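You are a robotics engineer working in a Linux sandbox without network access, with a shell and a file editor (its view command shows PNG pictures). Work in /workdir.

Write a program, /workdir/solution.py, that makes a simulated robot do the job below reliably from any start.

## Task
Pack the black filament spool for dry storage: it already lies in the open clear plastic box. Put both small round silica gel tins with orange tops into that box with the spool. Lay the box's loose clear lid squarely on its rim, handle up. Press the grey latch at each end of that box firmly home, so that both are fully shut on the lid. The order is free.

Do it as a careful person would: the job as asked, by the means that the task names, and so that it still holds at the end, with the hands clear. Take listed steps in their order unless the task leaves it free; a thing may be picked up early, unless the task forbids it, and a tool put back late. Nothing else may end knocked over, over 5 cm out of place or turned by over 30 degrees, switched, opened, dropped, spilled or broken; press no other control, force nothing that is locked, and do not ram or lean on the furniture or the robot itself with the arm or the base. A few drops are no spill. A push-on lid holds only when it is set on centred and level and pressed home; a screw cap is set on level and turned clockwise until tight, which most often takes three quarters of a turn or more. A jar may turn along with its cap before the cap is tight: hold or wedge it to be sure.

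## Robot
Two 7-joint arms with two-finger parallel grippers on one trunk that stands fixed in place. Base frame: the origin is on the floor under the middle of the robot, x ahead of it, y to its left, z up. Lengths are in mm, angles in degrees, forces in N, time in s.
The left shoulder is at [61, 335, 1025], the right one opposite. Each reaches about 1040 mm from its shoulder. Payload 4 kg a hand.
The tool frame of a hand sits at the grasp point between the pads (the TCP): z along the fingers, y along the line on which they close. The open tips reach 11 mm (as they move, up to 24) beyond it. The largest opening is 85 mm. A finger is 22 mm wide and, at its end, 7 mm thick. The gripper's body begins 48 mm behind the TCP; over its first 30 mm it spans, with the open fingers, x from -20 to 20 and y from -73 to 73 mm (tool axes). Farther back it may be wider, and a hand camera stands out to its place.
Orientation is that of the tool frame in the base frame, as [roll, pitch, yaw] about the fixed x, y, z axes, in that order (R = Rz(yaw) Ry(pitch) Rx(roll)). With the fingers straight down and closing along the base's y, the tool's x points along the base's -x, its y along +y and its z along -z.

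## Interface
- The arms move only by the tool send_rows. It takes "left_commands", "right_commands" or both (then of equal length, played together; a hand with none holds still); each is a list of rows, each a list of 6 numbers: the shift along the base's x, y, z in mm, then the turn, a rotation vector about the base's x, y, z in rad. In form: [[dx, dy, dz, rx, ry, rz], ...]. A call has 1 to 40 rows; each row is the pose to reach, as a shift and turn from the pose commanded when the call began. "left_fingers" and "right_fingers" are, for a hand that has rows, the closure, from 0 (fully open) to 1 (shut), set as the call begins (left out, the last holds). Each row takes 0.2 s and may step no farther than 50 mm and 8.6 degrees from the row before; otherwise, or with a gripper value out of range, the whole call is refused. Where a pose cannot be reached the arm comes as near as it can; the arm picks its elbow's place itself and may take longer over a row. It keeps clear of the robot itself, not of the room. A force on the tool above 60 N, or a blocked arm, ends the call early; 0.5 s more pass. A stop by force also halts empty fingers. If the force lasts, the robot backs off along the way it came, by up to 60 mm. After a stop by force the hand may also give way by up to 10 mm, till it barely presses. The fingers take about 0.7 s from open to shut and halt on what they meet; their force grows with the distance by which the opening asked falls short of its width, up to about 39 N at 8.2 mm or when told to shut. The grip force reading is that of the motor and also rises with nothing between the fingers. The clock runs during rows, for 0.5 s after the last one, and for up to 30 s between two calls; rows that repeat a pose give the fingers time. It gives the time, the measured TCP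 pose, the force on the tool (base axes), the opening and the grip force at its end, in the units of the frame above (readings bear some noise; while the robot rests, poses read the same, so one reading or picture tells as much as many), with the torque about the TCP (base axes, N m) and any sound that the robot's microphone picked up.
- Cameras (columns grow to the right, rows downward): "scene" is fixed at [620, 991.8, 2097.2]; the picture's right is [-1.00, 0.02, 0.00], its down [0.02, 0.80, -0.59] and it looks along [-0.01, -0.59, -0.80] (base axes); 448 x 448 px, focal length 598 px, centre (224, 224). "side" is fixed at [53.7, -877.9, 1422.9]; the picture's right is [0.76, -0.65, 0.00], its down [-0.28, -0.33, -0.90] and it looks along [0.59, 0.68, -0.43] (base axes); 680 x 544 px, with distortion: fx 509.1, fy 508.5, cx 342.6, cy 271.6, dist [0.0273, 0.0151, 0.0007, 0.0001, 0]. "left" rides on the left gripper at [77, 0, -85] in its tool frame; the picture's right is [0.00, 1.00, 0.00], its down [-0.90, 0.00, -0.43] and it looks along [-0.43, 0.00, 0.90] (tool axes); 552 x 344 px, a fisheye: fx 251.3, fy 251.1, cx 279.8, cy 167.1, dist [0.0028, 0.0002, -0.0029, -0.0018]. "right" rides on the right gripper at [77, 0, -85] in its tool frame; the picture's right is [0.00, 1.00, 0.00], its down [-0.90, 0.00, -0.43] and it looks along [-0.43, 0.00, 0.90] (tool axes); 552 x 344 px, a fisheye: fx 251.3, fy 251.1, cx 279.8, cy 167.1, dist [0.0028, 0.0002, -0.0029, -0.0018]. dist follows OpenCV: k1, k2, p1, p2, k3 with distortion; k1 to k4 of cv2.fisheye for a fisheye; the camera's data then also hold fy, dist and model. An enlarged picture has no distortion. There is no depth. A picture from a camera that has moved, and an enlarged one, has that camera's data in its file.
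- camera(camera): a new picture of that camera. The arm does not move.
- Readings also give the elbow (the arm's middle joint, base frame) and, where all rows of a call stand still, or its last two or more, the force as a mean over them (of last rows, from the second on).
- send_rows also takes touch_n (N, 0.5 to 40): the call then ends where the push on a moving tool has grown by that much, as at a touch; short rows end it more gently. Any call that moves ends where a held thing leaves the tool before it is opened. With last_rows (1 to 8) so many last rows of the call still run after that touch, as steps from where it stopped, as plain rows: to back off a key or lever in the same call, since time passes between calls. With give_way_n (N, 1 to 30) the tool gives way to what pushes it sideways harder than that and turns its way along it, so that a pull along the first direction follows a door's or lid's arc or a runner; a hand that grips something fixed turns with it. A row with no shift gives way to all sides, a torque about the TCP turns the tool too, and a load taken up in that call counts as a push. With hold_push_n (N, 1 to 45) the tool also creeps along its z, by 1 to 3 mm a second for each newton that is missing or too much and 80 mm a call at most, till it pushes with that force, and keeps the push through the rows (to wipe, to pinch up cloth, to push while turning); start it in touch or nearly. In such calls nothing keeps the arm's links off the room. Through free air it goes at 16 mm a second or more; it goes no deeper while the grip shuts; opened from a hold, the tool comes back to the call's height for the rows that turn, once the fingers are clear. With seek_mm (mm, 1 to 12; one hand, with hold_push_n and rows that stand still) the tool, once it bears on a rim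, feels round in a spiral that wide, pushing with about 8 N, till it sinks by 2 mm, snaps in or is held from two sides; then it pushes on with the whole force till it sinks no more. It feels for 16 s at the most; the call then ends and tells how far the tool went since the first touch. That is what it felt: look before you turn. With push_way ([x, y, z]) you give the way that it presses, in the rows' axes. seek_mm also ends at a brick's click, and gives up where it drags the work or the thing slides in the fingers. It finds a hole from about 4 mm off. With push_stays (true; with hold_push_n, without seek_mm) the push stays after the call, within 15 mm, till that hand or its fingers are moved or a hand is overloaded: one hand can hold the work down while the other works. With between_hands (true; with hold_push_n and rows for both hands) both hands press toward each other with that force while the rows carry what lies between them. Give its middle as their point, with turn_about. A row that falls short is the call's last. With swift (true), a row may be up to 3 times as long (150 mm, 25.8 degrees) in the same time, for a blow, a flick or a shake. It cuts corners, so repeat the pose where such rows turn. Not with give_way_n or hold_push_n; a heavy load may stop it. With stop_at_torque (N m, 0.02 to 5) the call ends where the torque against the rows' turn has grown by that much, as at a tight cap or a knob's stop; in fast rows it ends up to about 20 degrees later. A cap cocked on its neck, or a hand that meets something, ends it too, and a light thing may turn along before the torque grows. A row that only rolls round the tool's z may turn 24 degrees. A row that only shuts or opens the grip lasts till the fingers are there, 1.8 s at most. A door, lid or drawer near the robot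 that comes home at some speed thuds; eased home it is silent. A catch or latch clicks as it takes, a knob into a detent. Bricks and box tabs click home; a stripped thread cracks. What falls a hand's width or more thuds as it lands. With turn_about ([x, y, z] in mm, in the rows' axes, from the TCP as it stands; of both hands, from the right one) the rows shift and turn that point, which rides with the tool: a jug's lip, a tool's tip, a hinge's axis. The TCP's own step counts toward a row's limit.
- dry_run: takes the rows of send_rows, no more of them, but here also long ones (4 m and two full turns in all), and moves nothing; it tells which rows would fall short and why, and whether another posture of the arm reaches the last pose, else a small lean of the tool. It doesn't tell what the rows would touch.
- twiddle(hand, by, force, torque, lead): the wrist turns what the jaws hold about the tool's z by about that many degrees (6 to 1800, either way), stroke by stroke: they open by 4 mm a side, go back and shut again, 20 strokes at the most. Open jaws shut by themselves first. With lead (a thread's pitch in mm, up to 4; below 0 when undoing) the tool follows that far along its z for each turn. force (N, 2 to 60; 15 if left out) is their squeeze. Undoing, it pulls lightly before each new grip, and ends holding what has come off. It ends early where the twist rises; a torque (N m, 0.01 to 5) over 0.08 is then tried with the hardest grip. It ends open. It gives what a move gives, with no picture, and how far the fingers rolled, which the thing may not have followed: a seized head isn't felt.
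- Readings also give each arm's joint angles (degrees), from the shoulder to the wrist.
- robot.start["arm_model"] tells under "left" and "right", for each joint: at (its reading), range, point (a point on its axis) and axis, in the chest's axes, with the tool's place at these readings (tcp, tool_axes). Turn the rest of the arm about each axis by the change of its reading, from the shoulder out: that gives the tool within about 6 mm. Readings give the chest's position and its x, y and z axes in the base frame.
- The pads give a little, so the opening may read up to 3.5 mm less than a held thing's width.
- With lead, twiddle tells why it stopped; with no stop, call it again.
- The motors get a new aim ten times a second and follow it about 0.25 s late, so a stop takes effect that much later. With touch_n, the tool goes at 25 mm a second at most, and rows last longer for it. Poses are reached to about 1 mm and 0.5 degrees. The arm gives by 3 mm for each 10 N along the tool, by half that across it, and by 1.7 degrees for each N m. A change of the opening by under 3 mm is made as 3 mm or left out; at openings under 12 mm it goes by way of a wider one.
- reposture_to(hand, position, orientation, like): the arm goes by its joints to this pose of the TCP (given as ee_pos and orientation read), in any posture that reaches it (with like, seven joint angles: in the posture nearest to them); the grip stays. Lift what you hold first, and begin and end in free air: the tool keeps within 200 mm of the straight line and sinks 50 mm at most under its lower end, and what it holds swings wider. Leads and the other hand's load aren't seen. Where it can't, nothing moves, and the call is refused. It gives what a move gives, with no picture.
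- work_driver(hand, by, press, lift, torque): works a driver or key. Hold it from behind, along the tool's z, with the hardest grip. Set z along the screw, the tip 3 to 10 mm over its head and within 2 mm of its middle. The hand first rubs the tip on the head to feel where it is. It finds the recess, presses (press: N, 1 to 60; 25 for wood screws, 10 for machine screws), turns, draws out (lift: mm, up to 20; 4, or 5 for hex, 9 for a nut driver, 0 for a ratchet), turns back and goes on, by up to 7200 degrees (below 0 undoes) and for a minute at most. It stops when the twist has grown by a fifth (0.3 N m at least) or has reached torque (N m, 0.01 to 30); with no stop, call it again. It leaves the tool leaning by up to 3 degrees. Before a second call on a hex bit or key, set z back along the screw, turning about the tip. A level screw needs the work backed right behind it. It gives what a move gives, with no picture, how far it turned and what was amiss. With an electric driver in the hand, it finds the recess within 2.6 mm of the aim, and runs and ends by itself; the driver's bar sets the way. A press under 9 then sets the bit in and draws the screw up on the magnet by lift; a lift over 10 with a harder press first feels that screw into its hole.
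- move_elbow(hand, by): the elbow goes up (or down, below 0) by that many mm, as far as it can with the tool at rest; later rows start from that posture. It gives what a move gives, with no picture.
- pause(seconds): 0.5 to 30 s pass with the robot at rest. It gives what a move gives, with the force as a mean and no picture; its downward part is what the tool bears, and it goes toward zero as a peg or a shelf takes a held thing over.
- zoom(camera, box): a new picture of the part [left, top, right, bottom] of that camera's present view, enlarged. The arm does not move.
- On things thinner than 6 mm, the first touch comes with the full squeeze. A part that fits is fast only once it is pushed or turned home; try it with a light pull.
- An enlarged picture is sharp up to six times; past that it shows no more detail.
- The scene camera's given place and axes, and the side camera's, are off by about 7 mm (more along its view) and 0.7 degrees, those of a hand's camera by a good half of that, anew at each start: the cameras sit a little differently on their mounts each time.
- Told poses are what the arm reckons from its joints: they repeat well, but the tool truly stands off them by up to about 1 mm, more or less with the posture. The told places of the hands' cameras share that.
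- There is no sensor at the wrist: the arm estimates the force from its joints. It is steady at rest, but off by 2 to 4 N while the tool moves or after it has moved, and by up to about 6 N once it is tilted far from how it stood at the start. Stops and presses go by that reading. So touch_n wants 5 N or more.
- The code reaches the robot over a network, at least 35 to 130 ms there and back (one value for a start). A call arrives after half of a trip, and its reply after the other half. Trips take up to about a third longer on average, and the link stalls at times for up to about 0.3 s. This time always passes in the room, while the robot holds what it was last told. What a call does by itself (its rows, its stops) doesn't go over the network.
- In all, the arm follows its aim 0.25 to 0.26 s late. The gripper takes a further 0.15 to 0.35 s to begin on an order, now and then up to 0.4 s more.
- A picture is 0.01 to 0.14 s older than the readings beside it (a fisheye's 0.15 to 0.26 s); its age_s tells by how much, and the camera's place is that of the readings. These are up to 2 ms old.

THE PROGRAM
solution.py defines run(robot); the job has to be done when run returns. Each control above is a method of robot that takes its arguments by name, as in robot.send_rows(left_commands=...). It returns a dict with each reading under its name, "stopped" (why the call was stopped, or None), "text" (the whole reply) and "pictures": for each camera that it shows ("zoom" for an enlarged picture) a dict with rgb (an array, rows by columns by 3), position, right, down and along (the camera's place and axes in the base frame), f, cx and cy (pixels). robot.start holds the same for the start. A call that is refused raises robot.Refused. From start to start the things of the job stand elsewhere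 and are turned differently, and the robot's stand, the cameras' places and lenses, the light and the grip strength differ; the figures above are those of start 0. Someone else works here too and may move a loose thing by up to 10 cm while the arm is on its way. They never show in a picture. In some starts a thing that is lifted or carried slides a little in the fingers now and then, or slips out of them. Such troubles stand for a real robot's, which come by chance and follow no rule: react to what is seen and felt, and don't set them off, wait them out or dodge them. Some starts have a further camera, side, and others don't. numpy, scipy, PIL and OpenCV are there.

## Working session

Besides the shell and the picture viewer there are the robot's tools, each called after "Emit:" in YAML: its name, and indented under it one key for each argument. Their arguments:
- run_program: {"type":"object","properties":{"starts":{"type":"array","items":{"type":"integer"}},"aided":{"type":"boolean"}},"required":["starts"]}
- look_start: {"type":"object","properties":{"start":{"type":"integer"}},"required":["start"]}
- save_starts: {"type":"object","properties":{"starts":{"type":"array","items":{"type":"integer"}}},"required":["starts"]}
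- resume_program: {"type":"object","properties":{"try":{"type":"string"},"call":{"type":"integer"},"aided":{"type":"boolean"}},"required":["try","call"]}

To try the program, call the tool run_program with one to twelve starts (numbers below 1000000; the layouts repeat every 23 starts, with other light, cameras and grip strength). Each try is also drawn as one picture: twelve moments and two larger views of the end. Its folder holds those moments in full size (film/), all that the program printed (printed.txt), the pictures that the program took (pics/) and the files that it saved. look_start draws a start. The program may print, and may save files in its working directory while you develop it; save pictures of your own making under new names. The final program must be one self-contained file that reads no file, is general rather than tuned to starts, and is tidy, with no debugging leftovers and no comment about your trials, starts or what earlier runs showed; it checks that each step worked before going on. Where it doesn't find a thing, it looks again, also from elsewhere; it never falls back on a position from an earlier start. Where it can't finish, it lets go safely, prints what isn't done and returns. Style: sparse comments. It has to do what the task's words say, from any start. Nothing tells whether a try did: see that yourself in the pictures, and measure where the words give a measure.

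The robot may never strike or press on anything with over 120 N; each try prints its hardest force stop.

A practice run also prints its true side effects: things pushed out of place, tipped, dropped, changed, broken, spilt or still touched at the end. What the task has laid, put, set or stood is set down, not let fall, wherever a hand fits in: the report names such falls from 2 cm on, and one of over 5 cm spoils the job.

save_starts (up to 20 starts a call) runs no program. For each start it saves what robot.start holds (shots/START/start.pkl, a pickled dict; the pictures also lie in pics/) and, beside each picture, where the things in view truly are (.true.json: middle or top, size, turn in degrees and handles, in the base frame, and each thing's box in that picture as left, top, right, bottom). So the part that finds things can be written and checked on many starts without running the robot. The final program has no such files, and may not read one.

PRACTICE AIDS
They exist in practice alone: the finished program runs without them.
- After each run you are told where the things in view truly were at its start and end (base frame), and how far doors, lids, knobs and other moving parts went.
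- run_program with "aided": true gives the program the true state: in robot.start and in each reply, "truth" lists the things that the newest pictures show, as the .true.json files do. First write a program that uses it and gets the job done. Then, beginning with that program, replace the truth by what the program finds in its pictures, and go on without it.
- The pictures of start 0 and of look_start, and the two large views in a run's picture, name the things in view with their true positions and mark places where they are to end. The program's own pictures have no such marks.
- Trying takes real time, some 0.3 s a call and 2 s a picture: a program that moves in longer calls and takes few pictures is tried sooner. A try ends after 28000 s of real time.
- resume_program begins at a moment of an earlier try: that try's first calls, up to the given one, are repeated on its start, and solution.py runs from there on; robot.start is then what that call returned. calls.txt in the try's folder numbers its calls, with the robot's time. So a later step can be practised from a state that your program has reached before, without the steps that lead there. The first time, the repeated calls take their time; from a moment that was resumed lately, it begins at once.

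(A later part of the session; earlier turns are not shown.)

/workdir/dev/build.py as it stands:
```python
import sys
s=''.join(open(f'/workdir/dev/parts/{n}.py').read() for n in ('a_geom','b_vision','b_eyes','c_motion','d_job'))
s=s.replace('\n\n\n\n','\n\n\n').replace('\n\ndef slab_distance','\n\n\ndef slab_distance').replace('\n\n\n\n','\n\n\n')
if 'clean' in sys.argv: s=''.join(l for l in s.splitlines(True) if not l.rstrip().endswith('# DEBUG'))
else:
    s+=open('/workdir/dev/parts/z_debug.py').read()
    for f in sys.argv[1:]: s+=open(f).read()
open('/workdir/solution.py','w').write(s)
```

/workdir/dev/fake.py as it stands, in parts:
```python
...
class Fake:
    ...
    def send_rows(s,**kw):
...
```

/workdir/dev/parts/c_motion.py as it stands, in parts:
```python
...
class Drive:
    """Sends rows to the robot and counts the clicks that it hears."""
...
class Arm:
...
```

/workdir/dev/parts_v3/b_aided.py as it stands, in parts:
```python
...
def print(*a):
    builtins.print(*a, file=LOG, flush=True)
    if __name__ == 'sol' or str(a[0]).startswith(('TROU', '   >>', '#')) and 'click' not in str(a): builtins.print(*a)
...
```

Emit:
resume_program:
  try: "039_start12"
  call: 90

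```text
start 12: the program ran to its end; ended at 227 s after 1 calls; force stops 0; side effects: none; picture: runs/041_start12/film.png
truly, at the start (base frame, mm): silica gel tin middle [530.0, 450.0, 751.0], turned -90.0 degrees; low storage box top [750.0, 100.0, 744.0], turned 0.0 degrees; silica gel tin middle [536.0, 253.0, 751.0], turned -153.0 degrees; low storage box lid middle [730.0, -400.0, 765.0], turned -90.0 degrees; low storage box rim top [750.0, 100.0, 980.0], turned 0.0 degrees; low storage box front latch middle [750.0, -182.0, 950.0], turned to 70.0 degrees (shut 0.0, open 70.0); low storage box back latch middle [750.0, 382.0, 950.0], turned to 70.0 degrees (shut 0.0, open 70.0)
truly, at the end (base frame, mm): silica gel tin middle [530.0, 450.0, 751.0], turned -90.0 degrees; low storage box top [753.0, 99.0, 744.0], turned 0.0 degrees; silica gel tin middle [536.0, 253.0, 751.0], turned -153.0 degrees; low storage box lid middle [753.0, 99.0, 993.0], turned 1.0 degrees; low storage box rim top [753.0, 99.0, 980.0], turned 0.0 degrees; low storage box front latch middle [755.0, -154.0, 972.0], turned to 0.0 degrees (shut 0.0, open 70.0); low storage box back latch middle [750.0, 352.0, 972.0], turned to 0.0 degrees (shut 0.0, open 70.0); mouse middle [730.0, 625.0, 761.0], turned -65.0 degrees; shaft coupler middle [1016.0, -464.0, 949.0], turned -90.0 degrees; mouse mat middle [775.0, 585.0, 741.0], turned -87.0 degrees; shaft coupler middle [1019.0, -498.0, 949.0], turned -107.0 degrees; bed spring middle [1014.0, -461.0, 884.0], turned -97.0 degrees; filament spool middle [763.0, -9.0, 775.0], turned 0.0 degrees; bed spring middle [1013.0, -487.0, 884.0], turned -87.0 degrees; orange organiser top row left drawer middle [1054.0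, -498.0, 948.0], slid to 0.0 (shut 0.0, open 80.0); bed spring middle [1013.0, -514.0, 884.0], turned -87.0 degrees
truly, parts that move: low storage box front latch turns from 0 (shut) to 70 (open) degrees: 70 at the start, 0 to 70 on the way, 0 at the end; low storage box back latch turns from 0 (shut) to 70 (open) degrees: 70 at the start, 0 to 70 on the way, 0 at the end; orange organiser top row left drawer slides from 0 (shut) to 80 (open) mm: 0 at the start, 0 to 0 on the way, 0 at the end
[-34.  63. -58.  44. -14.  76.  83.] [ 744. -262. 1090.] 75.6 64.40066897274376 0.9183654661509892 [718.1, 468.3, 1089.7] t: 225.1
left_ee_pos: [718.1, 468.3, 1089.7]
left_orientatio  102.7]
left_elbow: [342.9, 374.0, 1332.9]
right_ee_pos: [744.4, -262.0, 1089.9]
right_orientation: [-179.6, -64.4, 75.6]
right_ft_force: [-1.6, -2.8, -1.5]
right_moment: [0.62, 0.06, -0.22]
right_width: 0.0
right_gripper_force: 15.9
right_joint angles: [-34.4, 63.1, -58.1, 44.2, -14.4, 75.6, 83.1]
right_elbow: [363.1, -546.9, 1219.9]
right joints allow a turn about the tool's z of: [270.0, -110.0]
chest position: [0.0, 0.1, 1024.7]
chest axes: [[1.0, 0.0, 0.0], [0.0, 1.0, 0.0], [0.0, 0.0, 1.0]]
[-34.  63. -58.  44. -14.  76.  83.] [ 744. -262. 1090.]
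```

```bash
cd /workdir/runs; sed -n 74,95p 039_start12/calls.txt | tr '\n' ';'; tail -5 039_start12/log.txt | cut -c1-100; cat 041_start12/calls.txt | tail -3; tail -14 035_start115/calls.txt | tr '\n' ';'; tail -14 035_start114/calls.txt | tr '\n' ';'; tail -3 035_start114/log.txt
```

```text
74 196.2 s send_rows;75 198.5 s send_rows;76 202.5 s send_rows;77 206.4 s send_rows;78 207.6 s send_rows;79 208.8 s send_rows;80 209.9 s send_rows;81 211.1 s send_rows;82 212.2 s send_rows;83 213.4 s send_rows;84 214.6 s send_rows;85 215.7 s send_rows;86 216.9 s send_rows;87 218.0 s send_rows;88 220.0 s send_rows;89 221.8 s send_rows;90 223.5 s send_rows;91 225.3 s send_rows;92 226.6 s send_rows;93 228.8 s send_rows;94 230.3 s send_rows;  202   >> call 76 ['heard: click'] None
  206   >> call 77 ['heard: click'] None
  218 press [15.8 21.1] 0.73 2
  224 PRINT The right arm fell short of its goal.
  230 cpu 18.3
89 223.3 s send_rows
90 225.1 s send_rows
91 226.6 s send_rows
140 358.2 s send_rows;141 359.4 s send_rows;142 360.7 s send_rows;143 361.9 s send_rows;144 363.1 s send_rows;145 364.3 s send_rows;146 365.5 s send_rows;147 367.5 s send_rows;148 369.5 s send_rows;149 371.3 s send_rows;150 373.1 s send_rows;151 375.2 s send_rows;152 377.4 s send_rows;153 378.9 s send_rows;127 319.9 s send_rows;128 323.9 s send_rows;129 325.1 s send_rows;130 326.2 s send_rows;131 327.4 s send_rows;132 328.5 s send_rows;133 329.7 s send_rows;134 330.8 s send_rows;135 332.0 s send_rows;136 333.1 s send_rows;137 334.3 s send_rows;138 336.2 s send_rows;139 338.0 s send_rows;140 339.7 s send_rows;  324   >> call 128 ['heard: click'] None
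  334 press [16.4 17.7] -0.86 2
  340 cpu 38.3
```

```bash
cd /workdir/dev; cat > e_at.py <<'E'

def run(robot):
    np.set_printoptions(suppress=True, precision=0, legacy='1.25')
    d = Drive(robot); R = Arm(d, 'right')
    def odd(r): return [l for l in r['text'].split('\n') if not l.startswith(('left_', 'right_', 'chest', 't:', 'left j', 'right j'))]
    builtins.print(R.at[:3, 3])
    r = robot.send_rows(right_commands=[[10 * k, 0, 20 * k, 0, 0, 0] for k in range(1, 21)])
    builtins.print(r['right_ee_pos'], r['stopped'], odd(r))
    r = robot.send_rows(right_commands=[[-20, 0, -20, 0, 0, 0]] * 3)
    builtins.print(r['right_ee_pos'], r['stopped'], odd(r))
    r = robot.send_rows(right_commands=[[-20, 0, -20, 0, 0, 0]] * 3)
    builtins.print(r['right_ee_pos'], r['stopped'], odd(r))
E
python3 build.py e_at.py
```

```text
(no output)
```

Emit:
resume_program:
  try: "039_start12"
  call: 90

```text
start 12: the program ran to its end; ended at 230 s after 3 calls; force stops 0; side effects: none; picture: runs/042_start12/film.png
truly, at the start (base frame, mm): silica gel tin middle [530.0, 450.0, 751.0], turned -90.0 degrees; low storage box top [750.0, 100.0, 744.0], turned 0.0 degrees; silica gel tin middle [536.0, 253.0, 751.0], turned -153.0 degrees; low storage box lid middle [730.0, -400.0, 765.0], turned -90.0 degrees; low storage box rim top [750.0, 100.0, 980.0], turned 0.0 degrees; low storage box front latch middle [750.0, -182.0, 950.0], turned to 70.0 degrees (shut 0.0, open 70.0); low storage box back latch middle [750.0, 382.0, 950.0], turned to 70.0 degrees (shut 0.0, open 70.0)
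truly, at the end (base frame, mm): silica gel tin middle [530.0, 450.0, 751.0], turned -90.0 degrees; low storage box top [753.0, 99.0, 744.0], turned 0.0 degrees; silica gel tin middle [536.0, 253.0, 751.0], turned -153.0 degrees; low storage box lid middle [753.0, 99.0, 993.0], turned 1.0 degrees; low storage box rim top [753.0, 99.0, 980.0], turned 0.0 degrees; low storage box front latch middle [755.0, -154.0, 972.0], turned to 0.0 degrees (shut 0.0, open 70.0); low storage box back latch middle [750.0, 352.0, 972.0], turned to 0.0 degrees (shut 0.0, open 70.0); mouse middle [730.0, 625.0, 761.0], turned -65.0 degrees; mouse mat middle [775.0, 585.0, 741.0], turned -87.0 degrees; shaft coupler middle [1016.0, -464.0, 949.0], turned -90.0 degrees; shaft coupler middle [1019.0, -498.0, 949.0], turned -107.0 degrees; bed spring middle [1014.0, -461.0, 884.0], turned -97.0 degrees; bed spring middle [1013.0, -487.0, 884.0], turned -87.0 degrees; filament spool middle [763.0, -9.0, 775.0], turned 0.0 degrees; orange organiser top row left drawer middle [1054.0, -498.0, 948.0], slid to 0.0 (shut 0.0, open 80.0); bed spring middle [1013.0, -514.0, 884.0], turned -87.0 degrees
truly, parts that move: low storage box front latch turns from 0 (shut) to 70 (open) degrees: 70 at the start, 0 to 70 on the way, 0 at the end; low storage box back latch turns from 0 (shut) to 70 (open) degrees: 70 at the start, 0 to 70 on the way, 0 at the end; orange organiser top row left drawer slides from 0 (shut) to 80 (open) mm: 0 at the start, 0 to 0 on the way, 0 at the end
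[ 744. -262. 1090.]
[780.1, -261.9, 1161.6] None ['right hand out of reach, approached as far as the arm can: row 4 (row 4: joint 4 at its end (1 is at the shoulder); short by 9.0 mm and 0.0 degrees)']
[759.9, -261.5, 1142.2] None []
[739.3, -261.5, 1121.7] None []
```

```bash
cd /workdir/dev; wc -l parts/*; cat build.py; cat parts/c_motion.py
```

```text
  130 parts/a_geom.py
   44 parts/b_aided.py
  160 parts/b_eyes.py
  330 parts/b_vision.py
  333 parts/c_motion.py
  542 parts/d_job.py
   38 parts/z_debug.py
 1577 total
import sys
s=''.join(open(f'/workdir/dev/parts/{n}.py').read() for n in ('a_geom','b_vision','b_eyes','c_motion','d_job'))
s=s.replace('\n\n\n\n','\n\n\n').replace('\n\ndef slab_distance','\n\n\ndef slab_distance').replace('\n\n\n\n','\n\n\n')
if 'clean' in sys.argv: s=''.join(l for l in s.splitlines(True) if not l.rstrip().endswith('# DEBUG'))
else:
    s+=open('/workdir/dev/parts/z_debug.py').read()
    for f in sys.argv[1:]: s+=open(f).read()
open('/workdir/solution.py','w').write(s)

def slab_distance(offsets):
    """Signed distance to a block, from a point's offsets beyond each pair of its faces."""
    d = np.array(offsets)
    return np.sqrt((np.maximum(d, 0) ** 2).sum(0)) + np.minimum(d.max(0), 0)


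class Obstacles:
    """Distances to the box, to its latches and to upright cylinders (x, y, radius, top)."""

    def __init__(self, box, cylinders=(), lidded=False, latches=(-1, 1)):
        self.to_box, self.cylinders, self.lidded, self.latches = inverse(box), cylinders, lidded, latches

    def __call__(self, points):
        x, y, z = np.moveaxis(apply(self.to_box, points), -1, 0)
        height = np.clip(z / RIM, 0, 1)
        wall = np.maximum(abs(x) - FLOOR_HALF[0] - 14 * height, abs(y) - FLOOR_HALF[1] - 19 * height)
        if self.lidded:
            near = [slab_distance([wall - 4, z - RIM]), slab_distance([abs(x) - 55, abs(y) - 105, abs(z - RIM) - 38]),
                    slab_distance([abs(x) - LID_HALF[0], abs(y) - LID_HALF[1], abs(z - RIM + 5) - 17])]
        else:
            near = [slab_distance([abs(wall) - 4, z - RIM]), slab_distance([abs(wall - 3) - 7, abs(z - RIM + 11) - 11])]
        near += [slab_distance([abs(x) - LATCH_HALF, abs(end * y - PIVOT_Y - 25) - 29, abs(z - PIVOT_Z - 16) - 20])
                 for end in self.latches]
        near += [slab_distance([np.hypot(points[..., 0] - cx, points[..., 1] - cy) - radius, points[..., 2] - top])
                 for cx, cy, radius, top in self.cylinders]
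        return np.min(near, axis=0)

    def chair(self, points, shoulder):
        """Distance to the space in front of the desk, beyond the left shoulder, where the chair stands."""
        x, y, z = np.moveaxis(apply(self.to_box, points), -1, 0)
        lane = apply(self.to_box, abs(shoulder))[1] + 95
        return slab_distance([x + 560, lane - y, z - 500])


def hand_balls(opening):
    """Balls (x, y, z, radius) in the tool frame that cover the wrist and the gripper."""
    balls = [(0, 0, z, 41) for z in (-270, -235, -200, -165, -135)]
    balls += [(0, 0, -108, 39), (0, 0, -68, 23), (80, 0, -97, 21), (-42, 0, -96, 19), (-42, 0, -119, 19)]
    for s in (-1, 1):
        pad = s * (opening / 2 + 4)
        balls += [(56, s * 28, -155, 23), (0, s * 54, -85, 21), (0, s * (opening / 2 + 22), -45, 19),
                  (0, s * 30, -60, 21), (0, s * (opening / 2 + 16), -20, 15)]
        balls += [(x, pad, z, 6) for x in (-6, 6) for z in (-5, 5, 15)]
    return np.array(balls, float)


def hand_clearance(poses, opening, obstacles):
    balls = hand_balls(opening)
    centres = np.einsum('...ij,bj->...bi', poses[..., :3, :3], balls[:, :3]) + poses[..., None, :3, 3]
    return (obstacles(centres) - balls[:, 3]).min(-1)


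class Kinematics:
    """One arm's model, evaluated for many postures at once."""

    def __init__(self, start, side):
        model = start['arm_model'][side]
        chest, axes = np.array(start['chest position']), np.array(start['chest axes'])
        self.zero = np.array(model['at'])
        self.low, self.high = np.array(model['range']).T
        self.points = np.array(model['point']) @ axes + chest
        self.axes = np.array(model['axis']) @ axes
        self.axes /= np.linalg.norm(self.axes, axis=1)[:, None]
        self.cross = np.array([np.cross(np.eye(3), a) for a in self.axes])
        self.tcp = np.array(model['tcp']) @ axes + chest
        self.turn = Rotation.from_matrix((np.array(model['tool_axes']) @ axes).T).as_matrix()
        self.shoulder = self.points[1]
        self.hand_length = np.linalg.norm(self.tcp - self.points[5])
        self.upper, self.lower = np.linalg.norm(np.diff(self.points[[1, 3, 5]], axis=0), axis=1)

    def forward(self, q):
        angles = np.radians(q - self.zero)[..., None, None]
        turns = np.eye(3) + np.sin(angles) * self.cross + (1 - np.cos(angles)) * (self.cross @ self.cross)
        R, t = np.tile(np.eye(3), (len(q), 1, 1)), np.zeros((len(q), 3))
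        points, axes = [], []
        for i in range(7):
            points.append(R @ self.points[i] + t)
            axes.append(R @ self.axes[i])
            R = R @ turns[:, i]
            t = points[-1] - R @ self.points[i]
        T = np.tile(np.eye(4), (len(q), 1, 1))
        T[:, :3, :3], T[:, :3, 3] = R @ self.turn, R @ self.tcp + t
        return T, np.stack(points, 1), np.stack(axes, 1)

    def approach(self, q, goals, rounds, elbows=None):
        """Follows the goals with the least joint motion, as the arm does; also gives the error left."""
        for _ in range(rounds):
            T, points, axes = self.forward(q)
            shift, turn = difference(T, goals)
            error = np.c_[shift, 300 * turn]
            J = np.concatenate([np.cross(axes, T[:, None, :3, 3] - points), 300 * axes], 2)
            if elbows is not None:
                error = np.c_[error, elbows - points[:, 3]]
                J = np.concatenate([J, np.cross(axes, points[:, 3:4] - points) * (np.arange(7) < 3)[:, None]], 2)
            step = np.linalg.solve(J @ np.swapaxes(J, 1, 2) + 100 * np.eye(7), J @ error[..., None])[..., 0]
            step /= np.maximum(1, abs(step).max(1) / 0.35)[:, None]
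            q = q + np.degrees(step)
        return q, np.linalg.norm(error, axis=1), points

    def stretch(self, poses):
        """How far the wrist is from the shoulder, as a share of the arm's length."""
        wrist = poses[..., :3, 3] - self.hand_length * poses[..., :3, 2]
        return np.linalg.norm(wrist - self.shoulder, axis=-1) / (self.upper + self.lower)

    def margin(self, q):
        return np.minimum(q - self.low, self.high - q).min(1)

    def postures(self, goals):
        """Several elbow-up postures for each goal: their joint angles and which goal each belongs to."""
        swivels = np.radians(np.arange(-75, 76, 18.75))
        owner = np.repeat(np.arange(len(goals)), len(swivels))
        swivel = np.tile(swivels, len(goals))[:, None]
        line = goals[owner, :3, 3] - self.hand_length * goals[owner, :3, 2] - self.shoulder
        length = np.linalg.norm(line, axis=1, keepdims=True)
        sideways = np.cross(line, UP)
        sideways /= np.linalg.norm(sideways, axis=1, keepdims=True)
        along = (length ** 2 + self.upper ** 2 - self.lower ** 2) / (2 * length)
        elbows = along * line / length + np.sqrt(np.maximum(self.upper ** 2 - along ** 2, 0)) * (
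            np.cos(swivel) * np.cross(sideways, line / length) + np.sin(swivel) * sideways)
        q = np.tile([0.0, 35, 0, 75, 0, 60, 0], (len(owner), 1))
        now = self.forward(q[:1])[1][0, 5] - self.shoulder
        q[:, 0] = wrap(bearing(line.T) - bearing(now)) * np.sign(self.axes[0, 2])
        q = self.approach(q, goals[owner], 22, self.shoulder + elbows)[0]
        flipped = q * (1, 1, 1, 1, 1, -1, 1) + (0, 0, 0, 0, 180, 0, 180)
        owner = np.tile(owner, 2)
        q, error, _ = self.approach(wrap(np.r_[q, flipped]), goals[owner], 5)
        good = (error < 1) & (self.margin(q) > 4)
        return q[good], owner[good]

    def rate(self, q, paths, obstacles, bend):
        """The cost of following each path from its posture with the wrist bent; infinite where that fails or comes too near."""
        margin, room, elbow, wrist = np.full((4, len(q)), np.inf)
        ok = np.ones(len(q), bool)
        for k in range(1, paths.shape[1]):
            length, angle = apart(paths[:, k - 1], paths[:, k])
            steps = int(max(length.max() / 35, angle.max() / 7)) + 1
            for i in range(1, steps + 1):
                q, error, points = self.approach(q, between(paths[:, k - 1], paths[:, k], i / steps), 3)
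                ok &= error < 3
                margin, wrist = np.minimum(margin, self.margin(q)), np.minimum(wrist, abs(q[:, 5]))
                links = np.stack([points[:, 3] + s * (points[:, 5] - points[:, 3]) for s in np.linspace(0, 1, 6)], 1)
                room = np.minimum(room, np.minimum(obstacles(links), links[..., 2] - DESK - 100).min(1) - 48)
                upper = np.stack([self.shoulder + s * (points[:, 3] - self.shoulder) for s in np.linspace(0.1, 1, 7)], 1)
                room = np.minimum(room, obstacles.chair(np.concatenate([upper, links], 1), self.shoulder).min(1) - 52)
                twin = links - self.shoulder * (1, -1, 1)
                twin = np.linalg.norm(twin[..., :2], axis=-1) - np.clip(170 + 0.3 * twin[..., 2], 140, 200)
                room = np.minimum(room, twin.min(1))
                elbow = np.minimum(elbow, points[:, 3, 2] - self.shoulder[2])
        cost = np.array([1, 0.8, 0.1, 4]) @ np.maximum(0, [25 - margin, 38 - room, 200 - elbow, bend - wrist])
        return np.where(ok & (margin > 4) & (room > 8), cost, np.inf)


class Route:
    """A chain of tool poses, the first of them in free air, with what its maker wants to keep about it."""

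    def __init__(self, poses, cost=0.0, **notes):
        self.poses, self.cost, self.posture, self.arm = np.array(poses), cost, None, None
        self.__dict__.update(notes)


def row_poses(start, goals, step):
    """Poses, one a row, that go straight through the goals and ease off at each."""
    chain = []
    for goal in goals:
        length, angle = apart(start, goal)
        count = int(max(length / step, angle / min(7.0, step / 5)) * 1.2) + 1
        shares = np.arange(1, count + 1) / count
        chain += [between(start, goal, s - 0.2 * np.sin(2 * np.pi * s) / (2 * np.pi)) for s in shares]
        start = goal
    return chain


class Drive:
    """Sends rows to the robot and counts the clicks that it hears."""

    def __init__(self, robot):
        self.robot, self.clicks = robot, 0

    def play(self, chains, **extras):
        """Sends each arm along its chain of poses, all at the same time. Tells why they stopped early, if they did."""
        rows = {arm.side + '_commands': [np.r_[difference(arm.aim, T)].tolist() for T in chain] for arm, chain in chains.items()}
        try:
            reply = self.robot.send_rows(**rows, **extras)
        except self.robot.Refused as refusal:
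            raise Trouble(f'a move was refused: {refusal}')
        self.clicks += sum(line.count('click') for line in reply['text'].splitlines() if line.startswith('heard'))
        for arm, chain in chains.items():
            arm.read(reply)
            short = reply['stopped'] or apart(arm.at, chain[-1])[0] > 20
            arm.aim = arm.at if short else chain[-1]
            arm.trail += chain[:np.argmin([sum(apart(arm.aim, T)) for T in chain]) + 1]
        return reply['stopped']


class Arm:
    def __init__(self, drive, side):
        self.drive, self.robot, self.side = drive, drive.robot, side
        self.model = Kinematics(self.robot.start, side)
        self.read(self.robot.start)
        self.aim, self.trail, self.load = self.at, [], None
        self.barred_poses, self.barred_postures = [], []

    def read(self, reply):
        self.at = pose(reply[self.side + '_ee_pos'])
        self.at[:3, :3] = Rotation.from_euler('xyz', reply[self.side + '_orientation'], degrees=True).as_matrix()
        self.joints = np.array(reply[self.side + '_joint angles'], float)
        self.width = reply[self.side + '_width']
        self.force = np.array(reply.get(self.side + '_mean force') or reply[self.side + '_ft_force'], float)

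    def follow(self, chain, opening=None, touch=None):
        extras = {} if touch is None else {'touch_n': touch}
        if opening is not None:
            extras[self.side + '_fingers'] = 1 - opening / 85.0
        for first in range(0, len(chain), 40):
            part = chain[first:first + 40]
            stopped = self.drive.play({self: part}, **extras)
            if stopped and touch and 'left the tool' not in stopped:
                return
            if stopped:
                raise Trouble(f'the {self.side} arm stopped: {stopped}')
            if apart(self.at, part[-1])[0] > 20:
                self.barred_poses.append(part[-1])
                raise Shortfall(f'the {self.side} arm fell short of its goal')

    def move(self, *goals, step=40.0, rest=0, opening=None, touch=None):
        """Goes straight through the goals, step mm a row; with touch, only until it meets that force."""
        chain = row_poses(self.aim, goals, step)
        self.follow(chain + (chain or [self.aim])[-1:] * rest, opening, touch)

    def grasp(self, width, opening, squeeze):
        """Shuts the fingers by squeeze on a thing of about that width; they open again if it isn't there."""
        self.move(rest=6, opening=width - squeeze)
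        note('grasp', self.width, self.at, self.force)  # DEBUG
        if abs(self.width - width) > 4:
            self.move(rest=6, opening=opening)
            raise Trouble(f'the {self.side} hand missed its grip')
        self.load = (len(self.trail), self.width, opening)

    def release(self, opening):
        self.move(rest=6, opening=opening)
        self.trail, self.load = [], None

    def retrace(self, mark):
        trail, self.trail = self.trail[mark:], self.trail[:mark]
        chain = [T for T, before in zip(trail[::-1], [self.aim, *trail[::-1]]) if sum(apart(before, T)) > 0.5]
        if chain:
            self.follow(row_poses(self.aim, chain[:1], 10) + row_poses(chain[0], chain[1:], 48))
        del self.trail[mark:]

    def put_back(self, mark, width):
        self.move(rest=4)
        if abs(self.width - width) < 3:
            self.retrace(mark - 1)
        else:
            self.trail = [self.aim @ BACK]

    def withdraw(self):
        """Puts back what the hand still holds, lets go, and leaves by the way it came."""
        steps = [lambda: self.retrace(0), self.rise]
        if self.load:
            mark, width, opening = self.load
            steps[:0] = [lambda: self.put_back(mark, width), lambda: self.move(rest=6, opening=opening)]
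        for step in steps:
            try:
                step()
            except Trouble as trouble:
                print(f'While backing off, {trouble}.')
        self.trail, self.load = [], None

    def rise(self, upright=0.0):
        """Goes up to travelling height; as far as the arm asks for it, also towards the shoulder and upright."""
        if self.aim[2, 3] < TRAVEL - 5:
            goal = raised(between(self.aim, tool(self.aim[:3, 3], yaw_of(self.aim), 0), upright), TRAVEL)
            back = towards(bearing(self.model.shoulder - goal[:3, 3]))
            goals = [shifted(goal, d * back) for d in range(0, 300, 20)]
            try:
                self.move(next((T for T in goals if self.model.stretch(T) < 0.97), goal))
            except Shortfall:
                if upright == 1:
                    raise
                self.rise(upright + 0.5)

    def best_route(self, routes, obstacles, bend=0):
        """The cheapest route that the arm can follow, from its present posture or from a new one."""
        routes = [r for r in routes if abs(self.model.stretch(r.poses) - 0.67).max() < 0.318]
        for route, T in itertools.product(routes, self.barred_poses):
            length, angle = apart(route.poses, T)
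            route.cost += 60 * np.any((length < 40) & (angle < 25))
        routes, best = sorted(routes, key=lambda r: r.cost), Route([], np.inf)
        for first in range(0, min(len(routes), 120), 24):
            batch = routes[first:first + 24]
            if best.cost < batch[0].cost + 25:
                break
            paths, base = np.array([[self.aim, *r.poses] for r in batch]), np.array([r.cost for r in batch])
            costs = base + self.model.rate(np.tile(self.joints, (len(batch), 1)), paths, obstacles, bend)
            options = [(costs.min(), costs.argmin(), None)]
            q, owner = self.model.postures(paths[:, 1]) if costs.min() > base[0] + 8 else ([], [])
            if len(q):
                paths[:, 0] = paths[:, 1]
                costs = base[owner] + self.model.rate(q, paths[owner], obstacles, bend) + 6 + 0.04 * abs(q - self.joints).max(1)
                for posture in self.barred_postures:
                    costs += 50 * (abs(q - posture).max(1) < 25)
                options.append((costs.min(), owner[costs.argmin()], q[costs.argmin()]))
            for cost, index, posture in options:
                if cost < best.cost:
                    best = Route(**{**batch[index].__dict__, 'cost': cost, 'posture': posture, 'arm': self})
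        return best if np.isfinite(best.cost) else None

    def begin(self, route, opening=None):
        """Goes to the first pose of a route, from where its trail starts."""
        T = route.poses[0]
        self.rise()
        try:
            if route.posture is not None:
                self.reposture(T, route.posture)
            self.move(T, rest=3, opening=opening)
        finally:
            self.trail = [self.aim]

    def reposture(self, T, joints):
        try:
            reply = self.robot.reposture_to(
                hand=self.side, position=T[:3, 3].tolist(), like=joints.tolist(),
                orientation=Rotation.from_matrix(T[:3, :3]).as_euler('xyz', degrees=True).tolist())
            self.read(reply)
            stopped = reply['stopped']
            self.aim = self.at if stopped else T
        except self.robot.Refused as refusal:
            stopped = refusal
        if stopped:
            self.barred_postures.append(joints)
            raise Trouble(f'the {self.side} arm could not change its posture: {stopped}')
```

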